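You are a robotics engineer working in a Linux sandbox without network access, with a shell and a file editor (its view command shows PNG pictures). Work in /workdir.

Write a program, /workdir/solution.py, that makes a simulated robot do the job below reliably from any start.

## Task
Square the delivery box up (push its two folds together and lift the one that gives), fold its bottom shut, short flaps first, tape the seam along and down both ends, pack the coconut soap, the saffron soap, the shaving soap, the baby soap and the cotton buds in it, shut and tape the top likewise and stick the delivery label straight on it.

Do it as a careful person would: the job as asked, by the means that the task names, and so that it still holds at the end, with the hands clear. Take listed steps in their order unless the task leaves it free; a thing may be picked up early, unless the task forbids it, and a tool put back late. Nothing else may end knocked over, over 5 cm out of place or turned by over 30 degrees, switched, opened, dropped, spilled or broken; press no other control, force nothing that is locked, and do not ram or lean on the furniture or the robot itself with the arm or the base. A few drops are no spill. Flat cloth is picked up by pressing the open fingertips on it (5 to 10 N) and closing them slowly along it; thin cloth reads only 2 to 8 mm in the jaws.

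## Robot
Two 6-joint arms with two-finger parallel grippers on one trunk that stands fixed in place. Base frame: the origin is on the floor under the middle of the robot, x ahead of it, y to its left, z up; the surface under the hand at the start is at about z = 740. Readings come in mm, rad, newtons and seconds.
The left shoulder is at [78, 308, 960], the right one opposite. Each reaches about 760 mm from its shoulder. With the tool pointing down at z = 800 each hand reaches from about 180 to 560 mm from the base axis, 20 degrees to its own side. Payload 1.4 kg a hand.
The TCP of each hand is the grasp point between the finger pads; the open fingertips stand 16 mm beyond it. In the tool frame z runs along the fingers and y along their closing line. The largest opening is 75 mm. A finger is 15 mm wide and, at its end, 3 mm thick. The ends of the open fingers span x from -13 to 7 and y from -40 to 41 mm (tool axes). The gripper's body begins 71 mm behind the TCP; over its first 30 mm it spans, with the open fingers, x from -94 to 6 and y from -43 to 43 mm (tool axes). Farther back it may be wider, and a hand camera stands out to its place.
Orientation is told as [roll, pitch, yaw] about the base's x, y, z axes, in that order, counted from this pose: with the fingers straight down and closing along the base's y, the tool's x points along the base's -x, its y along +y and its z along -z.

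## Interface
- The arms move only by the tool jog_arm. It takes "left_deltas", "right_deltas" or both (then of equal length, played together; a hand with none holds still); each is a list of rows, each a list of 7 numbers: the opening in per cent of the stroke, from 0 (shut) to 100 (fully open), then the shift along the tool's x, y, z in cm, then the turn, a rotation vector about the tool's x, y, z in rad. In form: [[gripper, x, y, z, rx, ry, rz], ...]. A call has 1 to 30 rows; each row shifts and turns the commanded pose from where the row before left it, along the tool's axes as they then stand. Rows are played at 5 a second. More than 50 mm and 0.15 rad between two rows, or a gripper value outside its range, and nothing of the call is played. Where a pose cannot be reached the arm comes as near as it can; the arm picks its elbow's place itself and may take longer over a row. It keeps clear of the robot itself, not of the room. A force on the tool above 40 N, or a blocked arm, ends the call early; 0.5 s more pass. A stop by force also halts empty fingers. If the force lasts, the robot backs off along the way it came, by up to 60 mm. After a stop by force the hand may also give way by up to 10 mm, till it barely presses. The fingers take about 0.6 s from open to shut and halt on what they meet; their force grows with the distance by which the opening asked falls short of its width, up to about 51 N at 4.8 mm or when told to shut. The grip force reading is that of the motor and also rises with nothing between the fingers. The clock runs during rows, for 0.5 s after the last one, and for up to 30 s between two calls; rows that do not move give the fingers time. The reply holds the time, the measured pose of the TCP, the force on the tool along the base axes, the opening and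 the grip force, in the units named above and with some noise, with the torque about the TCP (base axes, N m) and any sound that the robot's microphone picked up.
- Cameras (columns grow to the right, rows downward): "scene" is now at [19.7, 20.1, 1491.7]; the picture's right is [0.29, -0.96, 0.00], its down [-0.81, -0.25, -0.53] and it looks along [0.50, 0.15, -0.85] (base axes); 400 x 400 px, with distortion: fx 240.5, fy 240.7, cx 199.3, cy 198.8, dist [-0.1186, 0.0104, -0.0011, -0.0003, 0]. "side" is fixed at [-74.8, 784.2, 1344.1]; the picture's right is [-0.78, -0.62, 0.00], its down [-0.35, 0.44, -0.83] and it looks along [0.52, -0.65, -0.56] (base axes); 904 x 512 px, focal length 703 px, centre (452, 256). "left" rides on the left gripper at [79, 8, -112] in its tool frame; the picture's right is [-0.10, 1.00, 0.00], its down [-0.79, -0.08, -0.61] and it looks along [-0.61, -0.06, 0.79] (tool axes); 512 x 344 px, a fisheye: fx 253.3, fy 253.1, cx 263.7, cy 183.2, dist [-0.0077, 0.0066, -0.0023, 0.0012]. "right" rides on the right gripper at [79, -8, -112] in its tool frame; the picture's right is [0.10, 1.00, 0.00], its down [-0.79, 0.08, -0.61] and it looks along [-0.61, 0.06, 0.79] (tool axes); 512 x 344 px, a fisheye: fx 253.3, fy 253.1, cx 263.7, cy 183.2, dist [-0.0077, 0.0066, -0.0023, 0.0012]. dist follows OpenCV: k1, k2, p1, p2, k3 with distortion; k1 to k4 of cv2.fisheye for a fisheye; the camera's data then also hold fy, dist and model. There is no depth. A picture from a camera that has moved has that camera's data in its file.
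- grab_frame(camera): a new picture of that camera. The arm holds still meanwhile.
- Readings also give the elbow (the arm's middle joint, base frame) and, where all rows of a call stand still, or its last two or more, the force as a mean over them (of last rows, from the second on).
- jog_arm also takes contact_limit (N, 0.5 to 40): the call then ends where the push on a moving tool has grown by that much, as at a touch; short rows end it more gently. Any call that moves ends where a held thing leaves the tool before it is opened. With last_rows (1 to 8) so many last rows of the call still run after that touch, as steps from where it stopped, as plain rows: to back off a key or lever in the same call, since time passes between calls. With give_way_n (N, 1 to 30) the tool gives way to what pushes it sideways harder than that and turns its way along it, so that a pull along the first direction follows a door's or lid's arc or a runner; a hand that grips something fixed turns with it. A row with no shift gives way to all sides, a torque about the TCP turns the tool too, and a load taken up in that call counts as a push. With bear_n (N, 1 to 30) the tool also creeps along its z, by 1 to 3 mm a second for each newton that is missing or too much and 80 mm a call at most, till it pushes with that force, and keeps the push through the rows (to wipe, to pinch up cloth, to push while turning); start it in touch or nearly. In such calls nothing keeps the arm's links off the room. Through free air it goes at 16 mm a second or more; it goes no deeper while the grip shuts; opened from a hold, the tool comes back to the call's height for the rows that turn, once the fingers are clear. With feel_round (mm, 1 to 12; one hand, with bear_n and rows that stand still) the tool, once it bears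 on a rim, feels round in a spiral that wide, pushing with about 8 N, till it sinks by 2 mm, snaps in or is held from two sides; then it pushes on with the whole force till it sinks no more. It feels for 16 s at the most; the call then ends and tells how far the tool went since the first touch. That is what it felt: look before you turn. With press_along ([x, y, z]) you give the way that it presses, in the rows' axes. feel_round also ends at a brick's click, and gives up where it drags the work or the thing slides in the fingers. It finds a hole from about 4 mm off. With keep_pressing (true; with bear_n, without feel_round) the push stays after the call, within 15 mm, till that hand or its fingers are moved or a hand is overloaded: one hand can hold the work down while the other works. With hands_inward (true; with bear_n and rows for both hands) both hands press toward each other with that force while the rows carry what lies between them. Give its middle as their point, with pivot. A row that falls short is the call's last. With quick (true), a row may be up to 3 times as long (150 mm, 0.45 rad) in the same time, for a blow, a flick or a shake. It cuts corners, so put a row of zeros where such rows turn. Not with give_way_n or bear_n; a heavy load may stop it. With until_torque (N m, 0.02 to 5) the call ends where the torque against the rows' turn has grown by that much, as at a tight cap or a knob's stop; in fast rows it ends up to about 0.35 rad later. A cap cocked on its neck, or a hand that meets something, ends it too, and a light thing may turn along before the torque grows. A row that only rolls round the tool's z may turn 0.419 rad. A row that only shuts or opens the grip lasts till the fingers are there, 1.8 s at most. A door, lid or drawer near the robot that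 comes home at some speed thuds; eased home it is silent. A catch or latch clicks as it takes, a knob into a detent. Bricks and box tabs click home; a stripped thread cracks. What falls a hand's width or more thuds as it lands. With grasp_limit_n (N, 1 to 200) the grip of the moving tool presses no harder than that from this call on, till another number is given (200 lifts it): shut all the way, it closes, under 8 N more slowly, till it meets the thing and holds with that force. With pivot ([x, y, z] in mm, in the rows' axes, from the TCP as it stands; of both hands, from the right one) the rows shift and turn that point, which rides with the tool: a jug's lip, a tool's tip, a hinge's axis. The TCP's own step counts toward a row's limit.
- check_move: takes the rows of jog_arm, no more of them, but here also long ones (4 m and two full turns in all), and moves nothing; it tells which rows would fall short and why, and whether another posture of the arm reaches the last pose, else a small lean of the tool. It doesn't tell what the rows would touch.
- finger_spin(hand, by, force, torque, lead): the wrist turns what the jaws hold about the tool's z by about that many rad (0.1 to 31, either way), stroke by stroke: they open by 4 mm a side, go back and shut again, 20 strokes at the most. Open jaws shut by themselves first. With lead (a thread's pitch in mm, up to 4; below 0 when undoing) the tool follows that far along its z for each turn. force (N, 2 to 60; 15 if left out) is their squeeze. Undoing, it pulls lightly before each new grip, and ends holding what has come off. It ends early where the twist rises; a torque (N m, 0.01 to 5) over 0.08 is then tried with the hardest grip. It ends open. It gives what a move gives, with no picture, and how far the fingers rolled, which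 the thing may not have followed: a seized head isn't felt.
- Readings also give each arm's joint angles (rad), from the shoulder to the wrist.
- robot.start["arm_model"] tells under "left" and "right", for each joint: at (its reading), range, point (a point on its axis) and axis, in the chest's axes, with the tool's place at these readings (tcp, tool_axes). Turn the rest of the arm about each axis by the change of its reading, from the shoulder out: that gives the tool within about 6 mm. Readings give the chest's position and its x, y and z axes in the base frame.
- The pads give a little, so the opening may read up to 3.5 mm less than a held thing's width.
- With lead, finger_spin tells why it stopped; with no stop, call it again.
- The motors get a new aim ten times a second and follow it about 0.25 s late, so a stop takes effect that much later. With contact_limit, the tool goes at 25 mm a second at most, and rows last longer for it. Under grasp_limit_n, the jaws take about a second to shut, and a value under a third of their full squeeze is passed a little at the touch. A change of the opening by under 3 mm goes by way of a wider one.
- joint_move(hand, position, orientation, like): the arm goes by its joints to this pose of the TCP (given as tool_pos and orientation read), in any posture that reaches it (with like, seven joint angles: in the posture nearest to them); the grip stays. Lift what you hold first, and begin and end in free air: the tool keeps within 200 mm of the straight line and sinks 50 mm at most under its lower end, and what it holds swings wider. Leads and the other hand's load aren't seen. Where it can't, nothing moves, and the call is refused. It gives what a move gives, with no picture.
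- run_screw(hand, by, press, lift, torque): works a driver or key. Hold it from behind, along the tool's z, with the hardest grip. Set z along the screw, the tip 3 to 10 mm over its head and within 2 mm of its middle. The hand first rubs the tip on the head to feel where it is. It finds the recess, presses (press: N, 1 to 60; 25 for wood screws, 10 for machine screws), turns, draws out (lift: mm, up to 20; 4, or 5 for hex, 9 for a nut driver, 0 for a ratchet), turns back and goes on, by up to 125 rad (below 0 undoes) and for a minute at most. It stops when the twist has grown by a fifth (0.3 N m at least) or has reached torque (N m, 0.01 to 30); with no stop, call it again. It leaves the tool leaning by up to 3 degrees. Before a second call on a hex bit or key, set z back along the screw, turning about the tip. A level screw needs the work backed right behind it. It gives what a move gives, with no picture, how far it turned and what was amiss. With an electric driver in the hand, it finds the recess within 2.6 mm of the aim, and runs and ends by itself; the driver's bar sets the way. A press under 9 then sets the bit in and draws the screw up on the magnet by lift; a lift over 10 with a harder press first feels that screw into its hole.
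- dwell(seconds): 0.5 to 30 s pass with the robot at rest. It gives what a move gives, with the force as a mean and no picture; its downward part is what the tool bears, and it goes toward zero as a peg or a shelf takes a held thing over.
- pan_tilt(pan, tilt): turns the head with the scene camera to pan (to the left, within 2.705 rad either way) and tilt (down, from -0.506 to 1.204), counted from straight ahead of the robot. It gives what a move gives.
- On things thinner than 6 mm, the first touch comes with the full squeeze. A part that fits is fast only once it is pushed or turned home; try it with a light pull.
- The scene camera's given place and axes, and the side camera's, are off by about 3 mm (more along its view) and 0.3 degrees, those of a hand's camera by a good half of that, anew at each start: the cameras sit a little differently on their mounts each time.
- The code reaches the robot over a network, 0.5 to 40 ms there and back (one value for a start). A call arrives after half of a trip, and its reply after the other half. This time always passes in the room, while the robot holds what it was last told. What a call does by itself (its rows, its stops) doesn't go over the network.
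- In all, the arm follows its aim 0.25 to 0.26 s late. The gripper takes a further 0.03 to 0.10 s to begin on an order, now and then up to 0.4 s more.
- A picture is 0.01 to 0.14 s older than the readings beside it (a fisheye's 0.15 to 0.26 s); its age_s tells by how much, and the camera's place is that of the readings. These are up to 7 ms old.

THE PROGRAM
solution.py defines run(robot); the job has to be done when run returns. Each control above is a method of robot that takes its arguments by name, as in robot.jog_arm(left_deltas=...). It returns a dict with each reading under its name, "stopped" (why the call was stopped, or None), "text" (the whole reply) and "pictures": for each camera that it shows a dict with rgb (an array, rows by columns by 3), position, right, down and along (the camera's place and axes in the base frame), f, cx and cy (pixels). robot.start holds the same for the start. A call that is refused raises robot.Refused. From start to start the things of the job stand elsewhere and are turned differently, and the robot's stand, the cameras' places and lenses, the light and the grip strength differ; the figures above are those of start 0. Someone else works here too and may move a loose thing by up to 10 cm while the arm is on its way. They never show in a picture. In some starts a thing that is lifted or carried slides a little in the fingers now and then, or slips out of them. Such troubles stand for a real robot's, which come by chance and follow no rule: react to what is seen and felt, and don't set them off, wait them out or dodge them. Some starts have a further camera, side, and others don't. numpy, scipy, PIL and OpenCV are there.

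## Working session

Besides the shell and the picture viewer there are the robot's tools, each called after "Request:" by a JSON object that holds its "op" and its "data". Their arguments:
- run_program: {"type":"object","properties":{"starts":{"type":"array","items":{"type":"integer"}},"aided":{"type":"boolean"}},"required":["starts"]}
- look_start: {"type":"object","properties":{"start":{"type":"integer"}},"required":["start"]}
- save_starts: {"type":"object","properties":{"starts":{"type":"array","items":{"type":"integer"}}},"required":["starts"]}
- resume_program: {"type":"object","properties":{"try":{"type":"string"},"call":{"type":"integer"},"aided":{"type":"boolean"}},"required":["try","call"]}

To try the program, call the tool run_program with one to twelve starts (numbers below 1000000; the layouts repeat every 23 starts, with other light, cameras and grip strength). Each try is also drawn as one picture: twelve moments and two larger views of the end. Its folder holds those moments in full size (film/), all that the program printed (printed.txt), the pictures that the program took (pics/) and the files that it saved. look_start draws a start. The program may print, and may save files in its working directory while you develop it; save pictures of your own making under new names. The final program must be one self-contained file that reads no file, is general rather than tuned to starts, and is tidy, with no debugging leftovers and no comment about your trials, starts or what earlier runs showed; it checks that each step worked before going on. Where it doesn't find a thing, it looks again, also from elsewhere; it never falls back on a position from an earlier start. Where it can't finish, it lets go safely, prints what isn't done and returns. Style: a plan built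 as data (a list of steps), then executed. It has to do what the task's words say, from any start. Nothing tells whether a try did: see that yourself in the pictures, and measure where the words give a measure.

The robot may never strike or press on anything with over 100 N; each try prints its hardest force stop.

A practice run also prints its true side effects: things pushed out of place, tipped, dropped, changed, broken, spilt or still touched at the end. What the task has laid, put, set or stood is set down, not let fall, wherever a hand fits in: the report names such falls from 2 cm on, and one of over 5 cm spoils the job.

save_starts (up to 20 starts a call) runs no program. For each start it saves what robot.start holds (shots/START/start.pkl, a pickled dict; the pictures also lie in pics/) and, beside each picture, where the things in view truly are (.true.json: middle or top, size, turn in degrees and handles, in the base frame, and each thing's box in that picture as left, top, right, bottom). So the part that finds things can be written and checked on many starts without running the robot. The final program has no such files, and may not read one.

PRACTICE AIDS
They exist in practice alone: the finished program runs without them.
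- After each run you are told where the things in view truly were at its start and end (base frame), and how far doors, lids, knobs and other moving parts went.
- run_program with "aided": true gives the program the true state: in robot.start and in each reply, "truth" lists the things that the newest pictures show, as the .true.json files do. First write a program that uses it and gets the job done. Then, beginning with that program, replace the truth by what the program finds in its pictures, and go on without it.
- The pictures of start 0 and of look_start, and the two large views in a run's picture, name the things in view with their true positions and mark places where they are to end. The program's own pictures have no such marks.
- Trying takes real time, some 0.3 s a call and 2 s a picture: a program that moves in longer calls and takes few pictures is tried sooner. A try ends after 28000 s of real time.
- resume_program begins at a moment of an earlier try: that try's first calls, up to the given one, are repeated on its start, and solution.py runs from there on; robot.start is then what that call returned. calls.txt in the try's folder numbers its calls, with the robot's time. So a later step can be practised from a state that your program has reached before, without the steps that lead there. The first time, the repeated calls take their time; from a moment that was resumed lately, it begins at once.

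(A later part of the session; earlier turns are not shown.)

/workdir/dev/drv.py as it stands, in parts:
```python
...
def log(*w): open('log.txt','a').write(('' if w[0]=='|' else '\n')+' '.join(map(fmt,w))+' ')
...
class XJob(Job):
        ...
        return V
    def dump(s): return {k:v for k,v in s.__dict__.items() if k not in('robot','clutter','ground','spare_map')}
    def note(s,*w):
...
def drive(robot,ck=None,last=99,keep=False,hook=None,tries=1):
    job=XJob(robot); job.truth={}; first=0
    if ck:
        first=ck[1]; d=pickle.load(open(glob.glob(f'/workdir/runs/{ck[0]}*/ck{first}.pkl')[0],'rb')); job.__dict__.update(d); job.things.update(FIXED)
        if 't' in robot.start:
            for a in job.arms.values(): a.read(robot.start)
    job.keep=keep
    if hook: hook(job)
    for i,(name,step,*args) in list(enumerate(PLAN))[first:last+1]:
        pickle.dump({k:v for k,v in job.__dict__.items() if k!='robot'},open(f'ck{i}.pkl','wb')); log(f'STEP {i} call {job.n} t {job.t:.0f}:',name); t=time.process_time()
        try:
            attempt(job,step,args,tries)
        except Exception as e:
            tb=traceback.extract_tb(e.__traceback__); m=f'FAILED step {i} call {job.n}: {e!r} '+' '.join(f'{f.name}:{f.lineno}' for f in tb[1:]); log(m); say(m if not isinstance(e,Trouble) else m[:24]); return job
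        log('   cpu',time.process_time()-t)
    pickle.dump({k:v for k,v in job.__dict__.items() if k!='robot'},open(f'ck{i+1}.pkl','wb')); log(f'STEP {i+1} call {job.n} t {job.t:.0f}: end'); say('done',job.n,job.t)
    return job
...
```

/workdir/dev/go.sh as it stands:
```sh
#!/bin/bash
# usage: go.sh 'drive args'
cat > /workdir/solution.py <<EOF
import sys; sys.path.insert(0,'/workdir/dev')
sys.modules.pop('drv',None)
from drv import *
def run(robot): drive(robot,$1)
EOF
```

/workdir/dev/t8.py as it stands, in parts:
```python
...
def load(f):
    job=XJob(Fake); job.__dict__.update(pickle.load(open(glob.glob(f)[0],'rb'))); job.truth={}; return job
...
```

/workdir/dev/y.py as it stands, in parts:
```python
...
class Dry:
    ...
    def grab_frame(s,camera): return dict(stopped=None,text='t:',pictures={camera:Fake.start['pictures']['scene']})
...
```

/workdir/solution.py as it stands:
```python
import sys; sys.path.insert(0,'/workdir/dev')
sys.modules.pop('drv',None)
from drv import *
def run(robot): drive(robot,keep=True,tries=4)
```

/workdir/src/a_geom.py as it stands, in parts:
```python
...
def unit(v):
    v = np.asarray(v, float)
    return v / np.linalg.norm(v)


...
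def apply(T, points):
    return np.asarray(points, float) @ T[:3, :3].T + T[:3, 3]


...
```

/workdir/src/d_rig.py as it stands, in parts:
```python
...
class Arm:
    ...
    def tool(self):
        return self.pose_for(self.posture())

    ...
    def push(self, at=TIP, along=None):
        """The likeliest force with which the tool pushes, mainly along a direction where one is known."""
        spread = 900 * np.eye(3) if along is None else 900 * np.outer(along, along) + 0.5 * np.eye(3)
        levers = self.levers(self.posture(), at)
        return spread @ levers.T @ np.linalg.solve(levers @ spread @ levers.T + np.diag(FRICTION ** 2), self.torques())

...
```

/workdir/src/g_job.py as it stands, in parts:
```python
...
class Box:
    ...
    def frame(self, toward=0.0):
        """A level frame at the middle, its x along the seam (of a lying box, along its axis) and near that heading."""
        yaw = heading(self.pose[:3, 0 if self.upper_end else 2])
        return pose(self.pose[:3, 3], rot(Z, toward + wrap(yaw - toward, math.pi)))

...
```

```bash
cd /workdir && cat src/i_goods.py src/k_label.py
```

```text
from h_box import *

# ----------------------------------------------------------------------------------------------
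# Picking things up and setting them down
# ----------------------------------------------------------------------------------------------

# Where each packet goes in the box (x, y, yaw, lean about its length), and how it is held (shift, tilt):
# the hand fits in only with its camera toward an end wall and tilted up.
SLOTS = {
    "shaving soap": (60, -39, 0, -11, 0, 13),
    "coconut soap": (51, 42, 0, 11, 0, 1),
    "baby soap": (53, 2, 0, 0, 4, 9),
    "cotton buds": (-50, -33, 180, 12, 0, 17),
    "saffron soap": (-51, 16, 180, 0, 0, 4),
}
BOX_FLOOR = 2 * CARD


def size_of(job, name):
    return 2 * job.kinds[name].seen[0][1]


def carried_balls(job, name, grasp):
    """Balls in the tool frame that stand for a held thing; grasp is the tool's pose in the thing's frame."""
    solid = placed(inv(grasp), job.kinds[name].solid)
    points = np.unique(lattice([(T, np.maximum(half - 10, 0)) for T, half in solid], 32).round(), axis=0)
    return np.c_[points, np.full(len(points), min(13, 3 + min(half.min() for _, half in solid)))]


def hold(job, hand, name, grasp, weight, centre):
    job.arms[hand].carry(weight, apply(inv(grasp), centre), carried_balls(job, name, grasp))
    job.held[hand] = name, grasp
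    job.things.pop(name, None)
    job.places.pop(name, None)


def look_anew(job, name):
    """Finds a thing that is not where it was; a packet may have tipped over."""
    job.things.pop(name, None)
    job.places.pop(name, None)
    views, kinds = job.watch_box(), None
    job.travel(**PARKED)
    if name in GOODS:
        colour, (length, width, height) = GOODS[name]
        kinds = [packet(colour, size) for size in ((length, width, height), (length, height, width), (height, width, length))]
    job.locate(name, job.look("scene") + views[1:], kinds)


def still_there(job, hand, name):
    """Looks at a thing from close by, corrects its place, and tells whether it has stayed near that."""
    expected = job.places.pop(name)
    seen, score = job.kinds[name].refine(job.look(hand), expected, job.blocks([name]), (12, 6, 3))
    job.note("close look", name, score, apart(seen, expected))
    if score > 0.38:
        job.put(name, seen)
    return name in job.places and max(vec(*apart(seen, expected)) / (8, 9 * DEG)) < 1


def reach_for(job, name, choose):
    """Brings the open fingers round a thing, watching it on the way; returns the hand and the rest of the choice."""
    for _ in range(5):
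        if name not in job.places:
            look_anew(job, name)
        hand, approach, gap, *rest = choose()
        start = job.above(hand, job.places[name] @ approach, 85)
        job.make_way(hand, [start, job.places[name] @ approach])
        job.open_to(**{hand: STROKE})
        job.travel(**{hand: start})
        for distance in (36, 0):
            if not still_there(job, hand, name):
                break
            job.open_to(**{hand: gap})
            job.arrive(**{hand: job.above(hand, job.places[name] @ approach, distance)})
        else:
            if still_there(job, hand, name):
                return hand, *rest
        job.follow(**{hand: start})
    raise Trouble(f"the {name} is not to be found twice in one place")


def set_down(job, hand, T, gap, rise=45):
    """Lowers the held thing to the pose T, lets go of it and draws the hand up."""
    arm, (name, grasp) = job.arms[hand], job.held[hand]
    job.arrive(**{hand: shifted(T, 4 * Z) @ grasp})
    if arm.gap < 10:
        raise Trouble(f"the {name} slipped out of the fingers")
    arm.carry()
    job.follow(3, **{hand: Aim(T @ grasp, -Z, trim=arm.aim.trim)})
    job.grip(**{hand: gap})
    del job.held[hand]
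    job.put(name, flat_pose(*T[:2, 3], heading(T[:3, 0])))
    job.follow(**{hand: job.above(hand, arm.aim.pose, rise, Z)})


def packet_grasp(size, shift, tilt, depth=14.0):
    return pose((shift, 0, size[2] - depth), aimed(math.pi, -tilt * DEG)) @ pose(-TIP)


def packet_approach(size, grasp, about, lean):
    """The grasp from either end, and leaning about the packet's length; the packet comes round as the jaws shut."""
    return pose(R=rot(Z, math.pi * (about > 0))) @ turn_about(grasp[:3, 3] - 8 * Z, X, lean * DEG) @ grasp


def ease_of_picking(job, hand, name, T, floor=-np.inf):
    gap = min(STROKE, size_of(job, name)[1] + 16)
    return job.ease(hand, [T, T @ pose((0, 0, -45))], job.blocks([name]), gap, floor=floor)


def best_approach(job, hand, name, place, grasp):
    options = [(packet_approach(size_of(job, name), grasp, about, lean), abs(lean))
               for lean in (0, -9, 9, -18, 18) for about in (0, 1)]
    best = -np.inf, None
    for approach, lean in options:
        ease = min(8, ease_of_picking(job, hand, name, place @ approach, best[0])) - lean / 6
        best = max(best, (ease, approach), key=merit)
        if ease == 8:
            break
    return best


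def lift_packet(job, hand, name, grasp):
    size, arm = size_of(job, name), job.arms[hand]
    job.grip(**{hand: 0})
    if not -6 < arm.gap - size[1] < 14:
        del job.places[name]
        raise Trouble(f"the fingers missed the {name}")
    hold(job, hand, name, grasp, 0.8, Z * size[2] / 2)
    job.follow(**{hand: job.above(hand, arm.aim.pose, 65, Z)})


def move_packet(job, name):
    """Sets a packet down out of the way, where it is easy to take for packing."""
    def choose():
        size, options = size_of(job, name), []

        def grasps(values):
            grasp = packet_grasp(size, values[3], values[2], min(size[2] - 14, 20 + 0.25 * abs(values[1])))
            return packet_approach(size, grasp, *values[:2]), grasp

        def score(values, floor):
            ease = ease_of_picking(job, hand, name, job.places[name] @ grasps(values)[0], floor)
            return min(10, 3 * ease) - np.abs(values[1:]) @ (0.1, 0.04, 0.1)

        for hand in SIDE:
            ease, values = best_choice(score, (-1, -42, -50, -12), (1, 42, 20, 12), [(-1, 0, 0, 0), (1, 0, 0, 0)], 300, 9.5)
            if ease > -4:
                worth, spot = parking_spot(job, hand, name, grasps(values)[1])
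                options.append((ease + worth, hand, grasps(values)[0], min(STROKE, size[1] + 18 + abs(values[1]) / 2),
                                grasps(values)[1], spot))
                job.note("move", name, hand, ease, values, worth, spot)
        options = [option for option in options if option[-1] is not None]
        if not options:
            raise Trouble(f"the {name} cannot be moved to a free place")
        return max(options, key=merit)[1:]

    hand, grasp, spot = reach_for(job, name, choose)
    lift_packet(job, hand, name, grasp)
    put_aside(job, hand, spot)


def put_aside(job, hand, spot):
    name, grasp = job.held[hand]
    if spot is None:
        raise Trouble(f"the bench has no free place for the {name}")
    job.travel(**{hand: job.above(hand, spot @ grasp, 65, Z)})
    set_down(job, hand, spot, min(STROKE, size_of(job, name)[1] + 16))


def parking_spot(job, hand, name, grasp):
    size, blocks = size_of(job, name), job.blocks([name, "table"])
    low = (TABLE + 12) * Z
    places = np.c_[job.random.uniform((180, -420, -math.pi), (680, 640, math.pi), (9000, 3))]
    rim = lattice([(HERE, size * (0.5, 0.5, 0))], 25)[::2]
    points = rim @ turns(Z, places[:, 2]).transpose(0, 2, 1) + (places * (1, 1, 0))[:, None] + low
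    slack = np.min([job.clutter(points) - 14, block_distance(blocks, points) - 20, job.ground.inside(points) - 15,
                    block_distance(blocks, points + 50 * Z) - 20, job.spare(points) - 6], axis=(0, 2))
    best = -np.inf, None
    for index in np.flatnonzero(slack > 0)[:500]:
        spot = flat_pose(*places[index])
        worth = -abs(slack[index] - 8) / 15 - apart(spot, job.places.get(name, job.arms[hand].reading))[0] / 150
        if worth + 8 > best[0]:
            ease = min(8, ease_of_picking(job, hand, name, spot @ grasp, 3))
            if ease > 3 and worth + ease > best[0]:
                for_box = packet_grasp(size, *SLOTS[name][4:])
                ease = min(ease, max(-20, best_approach(job, hand, name, spot, for_box)[0]))
                best = max(best, (worth + ease, spot), key=merit)
    return best


# ----------------------------------------------------------------------------------------------
# Packing
# ----------------------------------------------------------------------------------------------

def slot_way(F, size, slot):
    """The packet's poses on its way down the middle of the box and across to its slot, and the grasp for them."""
    x, y, yaw, lean, shift, tilt = slot
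    height = TABLE + BOX_FLOOR - F[2, 3] + size[1] / 2 * abs(math.sin(lean * DEG))
    way = [F @ flat_pose(x - inward * np.clip(x, -3, 3), y - inward * 1.5 * lean * math.cos(yaw * DEG), yaw * DEG, height + rise)
           @ pose(R=rot(X, lean * DEG)) for rise, inward in ((180, 1), (125, 1), (85, 1), (60, 1), (14, 1), (0, 0))]
    return way, packet_grasp(size, shift, tilt)


def ease_of_slot(job, hand, name, F, slot, floor=-np.inf):
    size = size_of(job, name)
    way, grasp = slot_way(F, size, slot)
    blocks = job.box.blocks + [part for other in job.packed for part in job.things[other]]
    body = lattice([part for T in (way[-2], shifted(way[-1], 12 * Z)) for part in placed(T, job.kinds[name].solid)], 20)
    worst = min(block_distance(blocks, body).min(), (vec(LENGTH, WIDTH) / 2 - np.abs(apply(inv(F), body)[:, :2])).min())
    if worst <= floor:
        return worst
    return min(worst, 2 + job.ease(hand, [T @ grasp for T in way[:1:-1]], blocks, size[1] + 4, floor=floor))


def pack(job, name):
    """Sets a packet into its slot, or as near to that as the packets before it allow."""
    def score(slot, floor):
        ease = ease_of_slot(job, hand, name, F, slot, floor)
        return min(4, ease, 5 * ease) - np.abs(slot - SLOTS[name]).sum() / 12

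    def choose():
        for _ in range(3):
            size = size_of(job, name)
            ease, slot = best_choice(score, (-75, -55, -30, -18, 16 - size[0] / 2, 0), (75, 55, 210, 18, size[0] / 2 - 16, 32),
                                     [SLOTS[name], *SLOTS.values()], 500, 3.5)
            picking, approach = best_approach(job, hand, name, job.places[name], slot_way(F, size, slot)[1])
            job.note("slot", ease, picking, slot)
            if ease_of_slot(job, hand, name, F, slot) < -3:
                raise Trouble(f"the box has no room for the {name}")
            if picking > 0:
                return hand, approach, min(STROKE, size[1] + 20), slot
            move_packet(job, name)
        raise Trouble(f"the {name} cannot be held so that it goes into the box")

    hand, F = "left", bring_box(job, job.stations["packing"])
    slot = reach_for(job, name, choose)[1]
    size = size_of(job, name)
    way, grasp = slot_way(F, size, slot)
    lift_packet(job, hand, name, grasp)
    job.travel(left=job.eased(hand, way[0] @ grasp))
    views = job.look("scene", *SIDE)
    job.see_box(views, rigid=True)
    way = slot_way(job.box.frame(heading(F[:3, 0])), size, slot)[0]
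    hanging = corners(placed(grasp @ inv(see_hold(job, hand, views[1:])), job.kinds[name].solid))
    grasp = shifted(grasp, -vec(*hanging.mean(0)[:2], hanging[:, 2].min()))
    job.held[hand] = name, grasp
    job.follow(left=[job.eased(hand, T @ grasp) for T in way[:3]])
    job.arrive(left=way[3] @ grasp)
    job.follow(8, left=way[4] @ grasp)
    set_down(job, hand, way[5], size[1] + 8, 22)
    job.kinds[name] = packet(GOODS[name][0], size, BOX_FLOOR)
    job.packed[name] = inv(job.box.pose) @ job.places.pop(name)
    job.follow(15, left=[job.eased(hand, T @ grasp) for T in way[3::-1]])
    job.grip(left=STROKE)
    see_packed(job, job.look("scene", *SIDE))


def see_packed(job, views):
    """Finds how the packets now stand in the box."""
    job.see_box(views, rigid=True)
    for name, T in job.packed.items():
        seen, score = job.kinds[name].refine(views, job.box.pose @ T, job.blocks([name]), (9, 5, 3))
        job.note("packed", name, score, apart(seen, job.box.pose @ T), inv(job.box.frame(1.2)) @ seen)
        if score > 0.4:
            job.packed[name] = inv(job.box.pose) @ seen
    job.put_box(job.box)


def see_hold(job, hand, views):
    """Finds how the held thing has slid and turned between the pads, and returns the grasp as it now is."""
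    name, grasp = job.held[hand]
    kind, tool = job.kinds[name], job.arms[hand].tool()
    seats = [view.pose for view in views]

    def slid(values):
        return pose(values[:3], rot(values[3:6], 1)) @ inv(grasp)

    def shape(values):
        return placed(tool @ slid(values), kind.seen)

    def cameras(values):
        return [T if view.camera == hand else shifted(T, values[6:]) for view, T in zip(views, seats)]

    seeds = [vec(x, 0, z, 0, turn * DEG, 0) for turn in range(-21, 22, 7) for x in (-7, 0, 7) for z in (-7, 0, 7)]
    start = max(seeds, key=lambda seed: contrast(views, shape(seed), kind.colour)[0] - np.abs(seed) @ HOLD_DOUBT)
    values, share = settle(views, shape, np.r_[start, 0, 0, 0], vec(3, 0.5, 3, 0.02, 0.08, 0.02, 1, 1, 1), kind.colour,
                           (), (12, 6, 3), cameras)
    job.note("hold", name, share, values[:3], values[3:6] / DEG, values[6:])
    if share > 0.4:
        job.held[hand] = name, inv(slid(values))
    return job.held[hand][1]


HOLD_DOUBT = vec(0.004, 0, 0.004, 0, 0.3, 0)
from j_tape import *

# ----------------------------------------------------------------------------------------------
# The label
# ----------------------------------------------------------------------------------------------


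def label_approach(job):
    """The hand, and its pose in the label's frame, that best takes the corner which overhangs the feeder."""
    L, options = job.places["feeder"] @ LABEL_ON_FEEDER, []
    blocks, feeder = job.blocks(["feeder", "box", *GOODS]), placed(job.places["feeder"], FEEDER)
    blocks += Box(job.stations["taping"], SQUARE, dict.fromkeys(FLAPS, SQUARE)).blocks
    for hand, s in SIDE.items():
        def approach(values):
            R = aimed(-s * values[0] * DEG, values[1] * DEG, -s * math.copysign(SQUARE, values[2]))
            return pose((-39, 28 * s, 0), R) @ pose((0, 0, -4))

        def score(values, floor):
            T = L @ approach(values)
            ease = min(job.ease(hand, [T, T @ pose((0, 0, -40))], blocks, 20), 2 * job.ease(hand, [T], feeder, 0))
            return min(8, ease) - abs(values[0] - 70) / 15 - abs(values[1] - 45) / 10

        ease, values = best_choice(score, (40, 28, -1), (110, 65, 1), [(70, 45, 1), (70, 38, 1)], 200, 7.5)
        options.append((ease, hand, approach(values)))
        job.note("label", hand, ease, values)
    return max(options, key=merit)[1:]


def take_label(job):
    if job.held:
        return
    job.travel(**PARKED)
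    kind, screens = job.kinds["feeder"], job.blocks(["feeder"])
    views = job.look("scene")
    seen, score = kind.refine(views, job.places["feeder"], screens)
    if score < SURE:
        job.locate("feeder", views)
    hand, approach = label_approach(job)
    arm, upper = job.arms[hand], np.sign(approach[2, 1])

    def jaws(gap):
        return job.places["feeder"] @ LABEL_ON_FEEDER @ approach @ pose((0, upper * gap / 2, 0))

    aside = -25 * unit(jaws(0)[:3, 2] * (1, 1, 0))
    job.open_to(**{hand: STROKE})
    job.travel(**{hand: job.above(hand, jaws(0), 80)})
    seen, score = kind.refine(job.look(hand), job.places["feeder"], screens, (12, 6, 3))
    job.note("label seen", score, apart(seen, job.places["feeder"]))
    if score < SURE:
        raise Trouble("the label does not show on the feeder")
    job.put("feeder", seen)
    job.open_to(**{hand: 36})
    job.follow(**{hand: [shifted(jaws(36), aside + 25 * Z), shifted(jaws(36), aside)]})
    job.arrive(6, **{hand: jaws(36)})
    for gap in (20, 10, 0):
        job.open_to(**{hand: gap})
        job.follow(4, **{hand: jaws(gap)})
    job.follow(4, **{hand: shifted(jaws(0), 30 * Z)})
    job.follow(7, **{hand: shifted(jaws(0), 100 * Z)})
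    job.note("label gap", arm.gap)
    normal = upper * approach[:3, 1]
    into_jaws = turn_about(approach[:3, 3] + 4 * approach[:3, 2], unit(np.cross(normal, Z)), math.acos(normal[2]))
    hold(job, hand, "label", into_jaws @ approach, 0, np.zeros(3))
    job.things["feeder"] = placed(seen, FEEDER)


def label_place(job):
    """The middle of the front top flap, with the label's length along the seam."""
    F = job.box.frame()
    return F @ pose((0, -36 * np.sign(job.box.pose[:3, 1] @ F[:3, 1]), LID))


def stick_label(job):
    """Lays the label's free edge on the box, presses it on with the other hand and lets go of the rest."""
    take_label(job)
    hand = next(iter(job.held))
    helper, s = job.other(hand).hand, SIDE[hand]

    def laid(tilt, height=0.0):
        return shifted(label_place(job) @ turn_about(-29 * s * Y, X, s * tilt * DEG) @ job.held[hand][1], height * Z)

    def pressing(values, x, y, height=0.0, force=0.0):
        D = label_place(job)
        spot = apply(D, (x, s * y, height + 7 * math.sin(values[1] * DEG)))
        return tip_at(spot, D[:3, :3] @ aimed(s * values[0] * DEG, values[1] * DEG), -force * Z)

    job.make_way(hand, [laid(20, 35)])
    job.travel(**{hand: laid(20, 35)})
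    target = label_place(job)[:3, 3] + 40 * Z
    job.travel(**{helper: job.view_of(helper, target, sorted(-s * vec(70, 150)), (40, 70), (220, 290))})
    views = job.look("scene", helper)
    job.see_box(views, rigid=True)
    grasp = see_hold(job, hand, views)
    if contrast(views, placed(job.arms[hand].tool() @ inv(grasp), LABEL), "white")[0] < 0.4:
        del job.held[hand]
        raise Trouble("the label is not between the fingers")
    job.arms[hand].carry()
    blocks = job.blocks(["box"])
    tilt = max(range(10, 31, 2), key=lambda tilt: min(6, job.ease(hand, [laid(tilt)], blocks, 12)) - tilt / 10)
    beside = job.arms[hand].body(job.arms[hand].posture_for(laid(tilt))[0], 12)
    ease, values = best_choice(lambda values, floor: job.ease(helper, [pressing(values, 8, -18), pressing(values, 8, -18, 30)],
                                                              blocks, 45, beside, floor), (75, 10), (105, 50), tries=60, enough=25)
    job.note("label tilt", tilt, ease, values)
    job.open_to(**{helper: 45})
    job.arrive(**{hand: laid(tilt, 8)})
    job.travel(**{helper: pressing(values, 8, -18, 35)})
    job.arrive(3, 0.8, **{hand: laid(tilt, 3)})
    job.feel(3, **{hand: laid(tilt, -1)})
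    job.follow(5, **{helper: [pressing(values, 8, -18), pressing(values, 8, -18, 0, 12)]})
    job.wait(1)
    free = shifted(laid(tilt), 5 * Z)
    away = -unit(free[:3, 2] * (1, 1, 0))
    job.open_to(**{hand: 12})
    job.follow(**{hand: free})
    del job.held[hand]
    job.follow(4, **{hand: shifted(free, 40 * away)})
    job.follow(**{hand: shifted(free, 60 * away + 50 * Z)})
    for x, y, last in ((-16, 18, (8, -18)), (16, 18, (-16, 18)), (-16, -10, (16, 18))):
        job.follow(6, **{helper: [pressing(values, *last), pressing(values, *last, 18), pressing(values, x, y, 18),
                                  pressing(values, x, y), pressing(values, x, y, 0, 10)]})
    job.follow(**{helper: [pressing(values, x, y), pressing(values, x, y, 40)]})


def check_label(job):
    views = job.watch_box()
    job.see_box(views, rigid=True)
    D = label_place(job)
    kind = Kind("white", placed(pose((0, 0, D[2, 3] - TABLE)), LABEL), range(0, 180, 10))
    T, score = kind.find(views, where=block_distance(job.box.blocks, FLOOR + 5 * Z) < 10)
    skew = wrap(heading(T[:3, 0]) - heading(D[:3, 0]), math.pi) / DEG
    job.note("label", score, skew, (T - D)[:2, 3])
    if score < SURE or abs(skew) > 8:
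        raise Trouble("the label does not show straight on the box")
```

```bash
cd /workdir && awk '/^STEP 7/,0' runs/078_start5/log.txt | cut -c1-330 | head -70
```

```text
STEP 7 call 227 t 457: tape the bottom seam down its far end 
   230 close look gun 0.90 (2.4 0.00) | err [0 1] 0 
   235 close look gun 0.77 (3.1 0.00) | err [0 -2] 0 
   240 close look gun 0.56 (0.57 0.00) | err [0 -2] 0 
   240 gun lean 4.0 
   242 gun gap 22 
   249 box 0.84 [-2 0 0 88] | err [0 -2 1] f=53 r=88 b=53 l=88 c=89 
   249 hold gun 0.47 [-2.2 -0.06 -0.01] [-0.61 -1.2 -1.2] [0.27 0.71 0.67] 
   249 helper 60 [-1.4 36 41] | 6:1 | 5:1 | 12:2 | 20:2 | 28:2 | 30:2 | 34:2 | 36:2 | 38:2 
   267 TROUBLE too little tape came off on the far wall tape_far_end:146 
  ! 270 jog_arm ['heard: snap'] [0.01 0.00 -0.00 0.01 -0.01 0.01] [-0.01 -0.02 -0.03 0.01 0.04 0.04] 
   275 box 0.70 [-8 1 4 88 54 87 54 -3] | err [2 0 1] f=53 r=88 b=53 l=88 c=89 
   283 box 0.78 [0 0 0 88] | err [2 0 1] f=53 r=88 b=53 l=88 c=89 
   283 hold gun 0.40 [-0.19 -0.02 -0.22] [0.27 -0.62 -0.51] [0.44 0.09 0.71] 
   283 helper 67 [-1.4 36 41] | 1:1 | 2:1 | 19:2 | 19:2 | 20:2 | 33:2 | 34:2 | 38:2 | 40:2 
   302 TROUBLE too little tape came off on the far wall tape_far_end:146 
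  ! 305 jog_arm ['heard: snap'] [0.01 0.01 0.00 0.00 -0.01 0.00] [-0.00 -0.01 -0.04 -0.00 0.04 0.04] 
   310 box 0.67 [-9 -5 4 89 57 78 51 0] | err [1 0 1] f=53 r=88 b=53 l=88 c=89 
   310 TROUBLE the right hand cannot reach its goal tape_far_end:138 ready_to_tape:156 travel:320 
   316 box 0.68 [-1 -1 0 88 54 78 51 0] | err [-1 -1 1] f=53 r=88 b=53 l=88 c=89 
   324 box 0.81 [0 0 0 88] | err [-1 -1 1] f=53 r=88 b=53 l=88 c=89 
   324 hold gun 0.25 [0.31 0.13 -0.15] [0.45 -0.50 -0.11] [0.46 0.06 0.70] 
   324 helper 63 [-1.4 36 41] | 7:1 | 7:1 | 14:2 | 14:2 | 23:2 | 34:2 | 35:2 | 35:2 | 35:2 
   342 TROUBLE too little tape came off on the far wall tape_far_end:146 
FAILED step 7 call 342: Trouble('too little tape came off on the far wall') attempt:228 tape_far_end:146 
```

```bash
cd /workdir && ls runs/078_start5 | head -30; ls runs/078_start5/film; ls runs | tail -8; cat dev/fm.py dev/t8.py
```

```text
calls.txt
ck0.pkl
ck1.pkl
ck2.pkl
ck3.pkl
ck4.pkl
ck5.pkl
ck6.pkl
ck7.pkl
film
film.png
log.txt
pics
printed.txt
solution.py
views102.pkl
views107.pkl
views111.pkl
views12.pkl
views125.pkl
views135.pkl
views15.pkl
views161.pkl
views171.pkl
views18.pkl
views193.pkl
views209.pkl
views21.pkl
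views227.pkl
views230.pkl
00_0s.png
01_28s.png
02_54s.png
03_91s.png
04_152s.png
05_214s.png
06_247s.png
07_344s.png
08_457s.png
09_545s.png
10_587s.png
11_649s.png
076_start0
077_start4
078_start1
078_start13
078_start2
078_start3
078_start5
078_start6
"""fm.py RUN i j k : film frames side by side -> view/a.jpg"""
import sys,glob,cv2,numpy as np
F=sorted(glob.glob(f'/workdir/runs/{sys.argv[1]}*/film/*.png')); ims=[cv2.imread(F[int(i)]) for i in sys.argv[2:]]
print(ims[0].shape); s=min(1,1400/sum(i.shape[1] for i in ims))
cv2.imwrite('/workdir/view/a.jpg',cv2.resize(np.hstack(ims),None,fx=s,fy=s,interpolation=cv2.INTER_AREA))
"""offline: stations and make_room plans on the surveyed layouts"""
import sys; sys.path.insert(0,'/workdir/dev')
import drv; from drv import *
drv.log=say
class Fake: start=pickle.load(open('/workdir/shots/4/start.pkl','rb'))
def fake(k):
    P,G,A=pickle.load(open(f'/tmp/sc{k}.pkl','rb')); job=XJob(Fake); job.truth={}; job.ground=G; job.things['room']=G.beyond
    for n,T in P.items(): job.put(n,T) if n!='box' else job.put_box(Box(T@LYING,FLAT))
    return job
if __name__=='__main__':
  for k in eval(sys.argv[1]):
    job=fake(k); t=time.time(); job.note=lambda *w:print(*map(fmt,w[1:]),end=' | '); print(k,fmt(job.box.frame()),end=' '); plan_stations(job); label_approach(job)
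    print([n[:3] for n in GOODS if job.spare(lattice(job.things[n])).min()<0],round(time.time()-t))
def load(f):
    job=XJob(Fake); job.__dict__.update(pickle.load(open(glob.glob(f)[0],'rb'))); job.truth={}; return job
def views(run,n):
    "the job as it was at that look, and the views"
    D=glob.glob(f'/workdir/runs/{run}*')[0]; job=load(sorted(glob.glob(D+'/ck*.pkl'),key=os.path.getmtime)[-1]); V,d=pickle.load(open(f'{D}/views{n}.pkl','rb')); job.__dict__.update(d); return job,[fat(v) for v in V]
def draw(V,blocks,screens=(),size=420,out='/workdir/view/a.jpg',zoom=None):
    ims=[]
    for v in V:
        o=Outline(v,blocks,screens,4.); p=v.project(corners(blocks)); c=(p.min(0)+p.max(0))/2; s=zoom or size/(1.5*np.ptp(p,axis=0).max()+10)
        M=np.array([[s,0,size/2-s*c[0]],[0,s,size/2-s*c[1]]]); im=cv2.warpAffine(v.rgb,M,(size,size),flags=cv2.INTER_CUBIC); im=(255*(im/255.)**.75).astype(np.uint8)
        for q,k in zip(o.pixels,o.outer): cv2.circle(im,tuple((M@np.r_[q,1]).round().astype(int).tolist()),1,(0,255,0) if k else (255,255,0),-1)
        ims.append(im)
    cv2.imwrite(out,np.hstack(ims)[...,::-1])
```

```bash
cd /workdir && for s in 1 2 3; do echo "== $s"; grep -E "^STEP (7|8|9|20|21|22) |helper|flaps held|TROUBLE|hold gun|  ! " runs/078_start$s/log.txt | sed 's/ | / /g' | cut -c1-260; done
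```

```text
== 1
STEP 7 call 204 t 419: tape the bottom seam down its far end 
   226 hold gun 0.71 [3.1 -0.42 -0.10] [-0.69 3.9 -1.2] [-0.35 0.98 -0.51] 
   226 helper 67 [-1.4 36 41] 10:1 9:1 16:2 17:2 19:2 36:3 
STEP 8 call 242 t 475: tape the bottom seam along 
   246 hold gun 0.56 [0.46 0.02 1.00] [0.01 0.66 -0.44] [0.41 0.37 -0.73] 
   246 helper 40 [-65 -5.6 43] 
   254 flaps held [-59 -4.2 60] [-1.6 0.39 -17] 91:1 90:1 89:1 80:2 71:2 68:2 62:3 49:3 46:3 44:3 37:3 28:4 25:4 23:4 23:4 
   276 TROUBLE too little tape came off along the seam tape_top:189 
  ! 279 jog_arm ['heard: snap'] [-0.00 -0.02 -0.01 -0.05 -0.05 -0.04] 
   290 hold gun 0.63 [-0.08 0.01 -0.11] [0.04 -0.16 0.26] [-0.04 0.65 -0.09] 
   290 helper 41 [-65 -5.6 43] 
   298 flaps held [-64 0.65 59] [0.51 -0.31 -19] 87:1 89:1 88:1 85:2 75:2 64:3 61:3 52:3 48:4 43:4 37:4 29:5 6:1 4:1 1:2 -7:2 -13:2 -20:3 -25:3 -33:4 -34:4 -42:4 -49:4 -50:5 -61:5 -63:5 -70:6 -74:6 -84:7 
STEP 9 call 339 t 598: tape the bottom seam down its near end 
   343 hold gun 0.45 [-0.35 0.35 -2.8] [-0.08 -1.2 -0.01] [0.63 -0.18 0.24] 
   343 helper 30 [15 43 25] 39:1 39:1 38:1 31:2 19:2 16:2 8:3 
  ! 360 jog_arm ['heard: snap'] [-0.01 -0.03 -0.03 -0.10 0.01 -0.04] 
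  ! 361 jog_arm ['the left forearm leant on something, up to 5 N'] [-0.00 -0.02 -0.04 -0.04 -0.04 -0.03] 
STEP 20 call 715 t 1252: tape the top seam down its far end 
   737 hold gun 0.60 [2.9 -0.43 -1.9] [-0.20 4.5 -0.78] [-0.10 0.27 -0.16] 
   737 helper 24 [-11 35 -79] 7:1 9:1 15:2 21:2 33:3 
STEP 21 call 751 t 1306: tape the top seam along 
   755 hold gun 0.68 [1.3 -0.08 0.52] [-0.57 1.4 -0.31] [-0.36 1.1 0.58] 
   755 helper 27 [-56 -18 45] 
  ! 763 jog_arm ["left hand out of reach, approached as far as the arm can: row 6 (row 6: the arm would meet the robot's body; short by 13.0 mm and 0.035 rad)"] [-0.00 0.06 0.07 0.28 -0.03 -0.01] 
   764 TROUBLE a hand could not go all the way tape_top:178 follow:201 play:175 
  ! 768 jog_arm ['heard: snap'] [0.00 0.00 -0.00 0.00 -0.01 0.00] [-0.01 -0.02 -0.03 0.03 0.06 0.04] 
   781 hold gun 0.61 [-1.1 -0.17 -1.2] [-0.03 -1.2 0.16] [-0.09 0.36 -0.13] 
   781 helper 28 [-56 -18 45] 
  ! 789 jog_arm stopped in row 5 (left hand): the arm was blocked (hand on something outside); the commanded pose is now the measured one [0.00 0.08 0.08 0.36 -0.04 -0.00] 
   790 TROUBLE stopped in row 5 (left hand): the arm was blocked (hand on something outside); the commanded pose is now the measured one tape_top:178 follow:201 play:175 
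   807 hold gun 0.74 [-0.69 0.12 -1.2] [0.38 -1.2 0.22] [0.46 -0.02 0.54] 
   807 helper 26 [-64 -8.0 35] 
   815 flaps held [-58 2.7 58] [-1.9 1.3 -14] 
  ! 819 jog_arm stopped in row 4 (right hand): the arm was blocked; the commanded pose is now the measured one [-0.00 0.06 0.07 0.23 0.02 0.01] [-0.01 0.11 0.06 -0.06 0.02 -0.03] 
   821 TROUBLE stopped in row 4 (right hand): the arm was blocked; the commanded pose is now the measured one tape_top:182 roll_along:123 step:114 feel:206 follow:201 play:175 
  ! 825 jog_arm ['heard: snap'] [0.00 -0.00 0.00 -0.00 -0.00 -0.00] [-0.00 -0.01 -0.01 0.00 0.06 0.04] 
   838 hold gun 0.79 [0.39 -0.18 0.04] [-0.03 -0.03 -0.01] [0.11 -0.04 0.16] 
   838 helper 26 [-64 -8.0 35] 
   846 flaps held [-64 2.6 57] [0.34 -0.95 -19] 93:1 92:1 90:1 
  ! 854 jog_arm ["left hand out of reach, approached as far as the arm can: row 1 (row 1: the arm would meet the robot's body; short by 3.0 mm and 0.017 rad)"] [-0.01 0.05 0.10 0.15 -0.01 -0.03] [0.01 0.02 0.02 0.08 0.01 0.03] 
   856 TROUBLE a hand could not go all the way tape_top:182 roll_along:123 step:114 feel:206 follow:201 play:175 
== 2
  ! 95 jog_arm stopped in row 2 (left hand): the force on the tool passed its limit at 40 N (the readings are from after the stop); the commanded pose is now the measured one [-0.01 0.16 0.06 -0.21 0.05 -0.01] 
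   96 TROUBLE stopped in row 2 (left hand): the force on the tool passed its limit at 40 N (the readings are from after the stop); the commanded pose is now the measured one make_room:116 move_packet:158 put_aside:166 set_down:88 follow:201 play:175 
  ! 102 jog_arm stopped in row 2 (left hand): the force on the tool passed its limit at 41 N (the readings are from after the stop); the commanded pose is now the measured one [-0.01 0.14 0.08 -0.21 0.04 -0.02] 
   103 TROUBLE stopped in row 2 (left hand): the force on the tool passed its limit at 41 N (the readings are from after the stop); the commanded pose is now the measured one recover:218 put_aside:166 set_down:88 follow:201 play:175 
STEP 7 call 243 t 463: tape the bottom seam down its far end 
   265 hold gun 0.33 [1.8 -0.14 -3.5] [-0.06 -1.4 -0.94] [0.24 -0.26 0.36] 
   265 helper 26 [-19 46 -83] 10:1 13:1 15:2 20:2 22:2 30:2 37:2 38:2 39:2 
   283 TROUBLE too little tape came off on the far wall tape_far_end:146 
  ! 286 jog_arm ['heard: snap'] [-0.01 -0.00 -0.00 -0.01 -0.01 -0.02] [-0.00 -0.02 -0.01 -0.01 0.05 0.04] 
   299 hold gun 0.29 [1.8 -0.42 -3.6] [-0.13 -1.5 -1.5] [0.21 -0.27 0.29] 
   299 helper 67 [-1.4 36 41] 9:1 9:1 11:1 12:1 24:2 26:2 39:2 38:2 38:2 
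   315 TROUBLE too little tape came off on the far wall tape_far_end:146 
  ! 318 jog_arm ['heard: snap'] [0.00 0.00 0.00 -0.00 -0.00 -0.01] [-0.01 -0.03 -0.01 0.02 0.04 0.04] 
   331 hold gun 0.26 [2.3 -0.04 -2.4] [-0.17 -0.62 -1.6] [0.60 0.06 0.54] 
   331 helper 67 [-1.4 36 41] 6:1 8:1 18:2 16:2 18:3 34:3 
STEP 8 call 347 t 632: tape the bottom seam along 
   351 hold gun 0.30 [2.4 -0.31 -1.4] [-0.51 0.14 -1.4] [0.06 -0.12 0.25] 
   351 helper 49 [-65 -5.6 43] 
   359 flaps held [-63 -6.1 60] [-0.23 0.33 -18] 86:1 89:1 90:1 86:1 76:2 68:2 64:2 53:3 50:3 45:3 40:4 32:4 29:4 28:4 24:5 8:1 7:1 6:1 -2:1 -12:2 -17:2 -23:2 -29:3 -35:3 -40:3 -47:4 -52:4 -55:4 -63:5 -70:5 -73:5 -81:6 -86:6 -91:6 -93:6 -95:7 
STEP 9 call 409 t 698: tape the bottom seam down its near end 
   413 hold gun 0.20 [2.7 -0.36 -6.0] [-0.53 -2.4 -1.3] [-0.30 -0.10 -0.13] 
   413 helper 39 [15 43 25] 36:1 37:1 36:1 30:2 21:2 17:2 8:3 
  ! 431 jog_arm ['heard: snap'] [-0.00 -0.03 -0.02 -0.10 0.00 -0.04] 
  ! 602 jog_arm stopped in row 1 (left hand): the force on the tool passed its limit at 40 N (the readings are from after the stop); the commanded pose is now the measured one [0.03 0.10 0.05 -0.10 -0.08 0.02] 
   603 TROUBLE stopped in row 1 (left hand): the force on the tool passed its limit at 40 N (the readings are from after the stop); the commanded pose is now the measured one pack:249 set_down:89 grip:229 play:175 
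   637 TROUBLE the baby soap cannot be moved to a free place pack:235 reach_for:64 choose:231 move_packet:156 reach_for:64 choose:153 
   644 TROUBLE the baby soap cannot be moved to a free place pack:235 reach_for:64 choose:231 move_packet:156 reach_for:64 choose:153 
   650 TROUBLE the baby soap cannot be moved to a free place pack:235 reach_for:64 choose:231 move_packet:156 reach_for:64 choose:153 
== 3
STEP 7 call 226 t 452: tape the bottom seam down its far end 
   249 hold gun 0.64 [3.2 -0.55 -1.8] [-0.45 4.2 -1.1] [-0.09 0.81 -0.06] 
   249 helper 67 [-1.4 36 41] 3:1 5:1 17:2 17:2 27:2 32:2 34:2 34:2 41:3 
STEP 8 call 269 t 512: tape the bottom seam along 
   273 hold gun 0.55 [-0.03 -0.22 1.1] [-0.28 0.42 -0.34] [0.46 -0.16 -0.25] 
   273 helper 40 [-65 -5.6 43] 
   281 flaps held [-60 -5.2 61] [-0.27 0.68 -17] 88:1 90:1 88:1 81:2 70:2 62:3 61:3 51:4 44:4 42:4 36:4 31:5 3:1 4:1 1:2 -6:2 -16:3 -20:3 -27:3 -30:3 -40:4 -41:4 -48:4 -54:5 -60:5 -64:5 -71:6 -77:6 -81:6 -88:7 
STEP 9 call 325 t 574: tape the bottom seam down its near end 
   329 hold gun 0.60 [0.77 -0.50 -0.68] [-0.32 0.18 0.43] [-0.95 -0.07 -0.39] 
   329 helper 39 [15 43 25] 41:1 41:1 33:1 27:2 18:2 13:2 6:3 
  ! 346 jog_arm ['heard: snap'] [0.01 -0.04 -0.02 -0.10 -0.01 -0.04] 
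STEP 20 call 706 t 1224: tape the top seam down its far end 
   728 hold gun 0.66 [2.9 -0.38 -3.3] [-0.64 5.6 -1.3] [0.02 0.03 -0.05] 
   728 helper 20 [-18 35 -89] 10:1 11:1 12:1 20:1 29:1 32:2 38:2 38:2 39:2 
   745 TROUBLE too little tape came off on the far wall tape_far_end:146 
  ! 748 jog_arm ['heard: snap'] [0.01 -0.02 0.00 -0.00 -0.00 -0.00] [-0.01 -0.04 0.01 0.01 0.06 0.04] 
   761 hold gun 0.74 [0.95 -0.30 0.39] [-0.53 0.69 -0.22] [-0.11 0.51 -0.13] 
   761 helper 18 [-18 35 -90] 7:1 7:1 13:2 27:2 27:2 30:3 
STEP 21 call 776 t 1330: tape the top seam along 
   780 hold gun 0.66 [0.25 -0.15 0.70] [0.17 0.11 -0.17] [0.39 0.16 -0.63] 
   780 helper 26 [-65 -8.2 37] 
   788 flaps held [-60 -8.1 60] [-0.21 0.87 -17] 92:1 91:1 87:2 
  ! 795 jog_arm stopped in row 1 (left hand): the arm was blocked (hand on something outside); the commanded pose is now the measured one [0.00 0.05 0.09 0.30 -0.00 0.02] [0.00 -0.01 0.03 0.02 0.02 0.01] 
   797 TROUBLE stopped in row 1 (left hand): the arm was blocked (hand on something outside); the commanded pose is now the measured one tape_top:182 roll_along:123 step:114 feel:206 follow:201 play:175 
  ! 801 jog_arm ['heard: snap'] [0.00 -0.00 0.00 0.00 -0.00 -0.01] [-0.00 -0.03 -0.01 0.01 0.06 0.05] 
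   814 hold gun 0.70 [-0.10 -0.03 -0.48] [0.13 -0.28 0.39] [0.01 0.38 0.02] 
   814 helper 26 [-60 -8.0 39] 
   822 flaps held [-60 -3.1 61] [2.2 -0.25 -21] 88:1 88:1 88:1 83:2 74:2 63:3 60:3 50:4 48:4 44:4 34:5 5:1 3:1 2:1 -5:1 -16:2 -19:2 -25:2 -31:3 -37:3 -43:3 -50:4 -52:4 -60:4 -65:4 -68:5 -78:5 -81:5 -86:6 -94:6 -95:6 -96:6 
   865 TROUBLE too little tape came off along the seam tape_top:189 
  ! 867 jog_arm ['heard: snap'] [0.00 -0.01 0.00 -0.00 -0.00 -0.00] [-0.00 -0.01 -0.01 0.00 0.06 0.04] 
   880 hold gun 0.71 [-0.03 -0.05 -0.34] [-0.09 -0.15 0.17] [-0.04 0.37 -0.05] 
   880 helper 27 [-63 -8.7 37] 
   888 flaps held [-64 -2.5 60] [2.1 -0.29 -21] 88:1 89:1 88:1 84:2 75:2 64:3 60:3 50:4 48:4 42:4 37:5 29:5 5:1 4:1 2:1 -6:1 -14:2 -21:2 -25:2 -33:3 -36:3 -44:3 -49:4 -52:4 -61:4 -64:4 -70:5 -75:5 -82:6 -87:6 -94:6 -95:6 -96:6 
   932 TROUBLE too little tape came off along the seam tape_top:189 
  ! 934 jog_arm ['heard: snap'] [0.00 -0.01 0.01 0.00 -0.00 -0.00] [-0.00 -0.01 -0.02 -0.02 0.04 0.04] 
   947 hold gun 0.74 [0.39 -0.09 0.30] [-0.18 0.20 0.09] [0.01 0.36 0.01] 
   947 helper 27 [-63 -8.7 37] 
   955 flaps held [-65 -1.9 59] [1.9 -0.17 -20] 89:1 87:2 87:2 87:3 77:3 64:4 60:4 52:5 46:5 42:5 36:6 30:6 4:1 3:1 2:1 -3:1 -13:2 -20:2 -25:2 -33:3 -37:3 -45:3 -47:3 -53:4 -58:4 -66:5 -72:5 -75:5 -81:5 -86:6 -93:6 -94:6 -95:6 
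   998 TROUBLE too little tape came off along the seam tape_top:189 
```

```bash
cd /workdir && python3 -c "
import json,glob
f=sorted(glob.glob('shots/4/pics/*scene.true.json'))[0]
d=json.load(open(f))
for t in (d if isinstance(d,list) else d.get('things',d)):
    if any(k in t['name'] for k in ('gun','tape','label')) or t['name']=='delivery box': print(t)
print([t['name'] for t in (d if isinstance(d,list) else d['things'])])
"; ls runs/078_start5/pics | tail -5; ls dev; python3 dev/fm.py 078_start5 9 10
```

```text
{'name': 'delivery box', 'centre': [410.0, 200.0, 742.0], 'size': [200.0, 101.0, 4.0], 'yaw': -90.0, 'tilt': 0, 'foot_top_z': [740.0, 743.0]}
{'name': 'delivery label', 'centre': [313.0, -135.0, 815.0], 'size': [58.0, 90.0, 0.0], 'yaw': -90.0, 'tilt': 0, 'foot_top_z': [814.0, 816.0], 'box': [268, 232, 293, 267]}
{'name': 'label feeder', 'centre': [351.0, -135.0, 777.0], 'size': [120.0, 118.0, 75.0], 'yaw': -90.0, 'tilt': 0, 'foot_top_z': [740.0, 815.0], 'box': [255, 217, 304, 266]}
['delivery box', 'coconut soap', 'delivery box inside', 'saffron soap', 'shaving soap', 'baby soap', 'cotton buds', 'delivery label', 'delivery box back bottom flap', 'label feeder', 'delivery box back wall', 'delivery box front bottom flap', 'delivery box left bottom flap', 'delivery box back top flap', 'delivery box left wall', 'display hook']
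358_scene.png
359_left.json
359_left.png
361_right.json
361_right.png
__pycache__
build.py
cal1.pkl
cal1.py
cal2.py
cal3.py
cal4.py
cal5.py
ck_back.pkl
ck_dia.pkl
ck_down.pkl
ck_edge.pkl
ck_far.pkl
ck_far0.pkl
ck_flipped.pkl
ck_free.pkl
ck_gun.pkl
ck_gun2.pkl
ck_gun3.pkl
ck_gun4.pkl
ck_gunfar.pkl
ck_held.pkl
ck_hold.pkl
ck_jam.pkl
ck_jamy.pkl
ck_label.pkl
ck_laid.pkl
ck_long.pkl
ck_mid.pkl
ck_near.pkl
ck_near2.pkl
ck_short.pkl
ck_short0.pkl
ck_sq.pkl
ck_sq120.pkl
ck_sq150.pkl
ck_sq90.pkl
ck_sqL120.pkl
ck_stuck.pkl
ck_taped.pkl
ck_top.pkl
ck_tube.pkl
ck_up.pkl
ck_yaw.pkl
col.py
drv.py
dry.py
dryall.sh
ed.py
exp_held.py
feas1.py
fm.py
go.sh
lay.py
layouts.pkl
mont.py
pr.sh
selfcol.pkl
sh.py
slots.py
sum.sh
sv.py
t1.py
t2.py
t3.py
t4.py
t5.py
t6.py
t7.py
t8.py
truth.py
x.py
y.py
(400, 640, 3)
```

View /workdir/view/a.jpg

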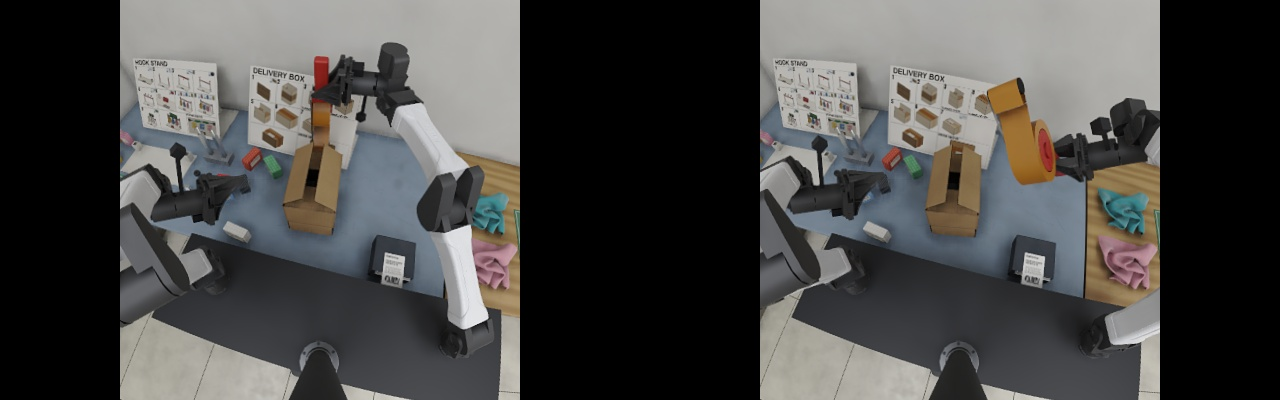

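```bash
cd /workdir && cat >> dev/drv.py <<'EOF'
def spy(job):
    "after each feel with the gun, log the truth"
    f=job.feel
    def feel(*a,**k):
        f(*a,**k)
        if 'right' not in k or 'right' not in job.held: return
        r=job.robot.grab_frame(camera='scene'); job.n+=1; T={t['name']:t for t in r['truth']}; g=T.get('red tape gun'); A=job.arms['right']; aim=A.aim
        ws=[T[n]['centre'] for n in ('delivery box','delivery box back wall') if n in T]; c=np.mean(ws,0)
        F=job.box.frame(); ro=apply(inv(F),apply(A.tool(),aim.at))
        al=unit(aim.push) if aim.push.any() else None
        log('     spy kin',ro.round(0),'foot',g and g['foot_top_z'][0]-c[2]+12.5,'gun',g and vec(*g['centre'])-c,g and g['tilt'],'box',c,T['delivery box']['yaw'],T['delivery box']['tilt'],'F',A.push(aim.at,al),'L',job.arms['left'].push())
    job.__dict__['feel']=feel
    XJob.__getstate__=lambda s:{k:v for k,v in s.__dict__.items() if k!='feel'}
EOF
sed -i "s/if k not in('robot','clutter','ground','spare_map')/if k not in('robot','clutter','ground','spare_map','feel')/; s/if k!='robot'}/if k not in('robot','feel')}/g" dev/drv.py
dev/go.sh "ck=('078_start5',7),last=7,hook=spy,keep=True"
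```

```text
(no output)
```

Request:
{"op": "resume_program", "data": {"try": "078_start5", "call": 227, "aided": true}}

```text
start 5: the program ran to its end; ended at 515 s after 54 calls; force stops 0; side effects: order gun is still touched; picture: runs/079_start5/film.png
truly, at the start (base frame, mm): delivery box middle [307.0, 164.0, 742.0], turned -93.0 degrees; coconut soap middle [260.0, 342.0, 766.0], turned 88.0 degrees; delivery box inside top [262.0, 166.0, 813.0], turned -93.0 degrees; saffron soap middle [519.0, 413.0, 766.0], turned -18.0 degrees; shaving soap middle [389.0, 353.0, 760.0], turned 97.0 degrees; baby soap middle [497.0, 189.0, 764.0], turned 84.0 degrees; cotton buds middle [505.0, 324.0, 762.0], turned 47.0 degrees; delivery label middle [219.0, -145.0, 815.0], turned -89.0 degrees; delivery box back wall middle [300.0, 24.0, 751.0], turned to 178.0 degrees (shut 90.0, open 0.0); delivery box back bottom flap middle [214.0, 28.0, 751.0], turned to 0.0 degrees (shut 90.0, open 0.0); display hook middle [302.0, 492.0, 751.0], turned -87.0 degrees; delivery box back top flap middle [387.0, 20.0, 751.0], turned to 0.0 degrees (shut 90.0, open 0.0); delivery box front bottom flap middle [220.0, 168.0, 742.0], turned to 0.0 degrees (shut 90.0, open 0.0); delivery box left wall middle [308.0, 194.0, 748.0], turned to 2.0 degrees (shut 90.0, open 0.0); delivery box left bottom flap middle [226.0, 198.0, 748.0], turned to 0.0 degrees (shut 90.0, open 0.0); red price ticket middle [415.0, 485.0, 755.0], turned -87.0 degrees
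truly, at the end (base frame, mm): delivery box middle [402.0, 55.0, 861.0], turned 6.0 degrees; coconut soap middle [227.0, 345.0, 766.0], turned -98.0 degrees; delivery box inside top [395.0, 127.0, 906.0], turned 6.0 degrees; saffron soap middle [519.0, 413.0, 766.0], turned -18.0 degrees; shaving soap middle [408.0, 402.0, 760.0], turned -147.0 degrees; baby soap middle [340.0, 454.0, 764.0], turned 132.0 degrees; cotton buds middle [505.0, 324.0, 762.0], turned 47.0 degrees; delivery label middle [219.0, -145.0, 815.0], turned -89.0 degrees; delivery box left wall middle [295.0, 117.0, 861.0], turned to 88.8 degrees (shut 90.0, open 0.0); red tape gun middle [560.0, 137.0, 1046.0], turned 18.0 degrees; delivery box left bottom flap middle [330.0, 120.0, 910.0], turned to 87.8 degrees (shut 90.0, open 0.0); delivery box left top flap middle [295.0, 117.0, 779.0], turned to 1.3 degrees (shut 90.0, open 0.0); delivery box back bottom flap middle [393.0, 170.0, 934.0], turned to 52.7 degrees (shut 90.0, open 0.0); delivery box front bottom flap middle [399.0, 84.0, 934.0], turned to 52.8 degrees (shut 90.0, open 0.0); delivery box back wall middle [390.0, 199.0, 861.0], turned to 91.2 degrees (shut 90.0, open 0.0); delivery box back top flap middle [390.0, 199.0, 775.0], turned to -0.6 degrees (shut 90.0, open 0.0)
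truly, parts that move: delivery box back wall turns from 90 (shut) to 0 (open) degrees: 178 at the start, 45 to 178 on the way, 91.2 at the end; delivery box back bottom flap turns from 90 (shut) to 0 (open) degrees: 0 at the start, -1.6 to 90.3 on the way, 52.7 at the end; delivery box back top flap turns from 90 (shut) to 0 (open) degrees: 0 at the start, -0.8 to 0.1 on the way, -0.6 at the end; delivery box front bottom flap turns from 90 (shut) to 0 (open) degrees: 0 at the start, 0 to 90.3 on the way, 52.8 at the end; delivery box left wall turns from 90 (shut) to 0 (open) degrees: 2 at the start, 2 to 135 on the way, 88.8 at the end; delivery box left bottom flap turns from 90 (shut) to 0 (open) degrees: 0 at the start, 0 to 144.1 on the way, 87.8 at the end; delivery box front top flap turns from 90 (shut) to 0 (open) degrees: 0 at the start, 0 to 1.3 on the way, 1.2 at the end; delivery box left top flap turns from 90 (shut) to 0 (open) degrees: 0 at the start, 0 to 1.4 on the way, 1.3 at the end
done 281 515
```

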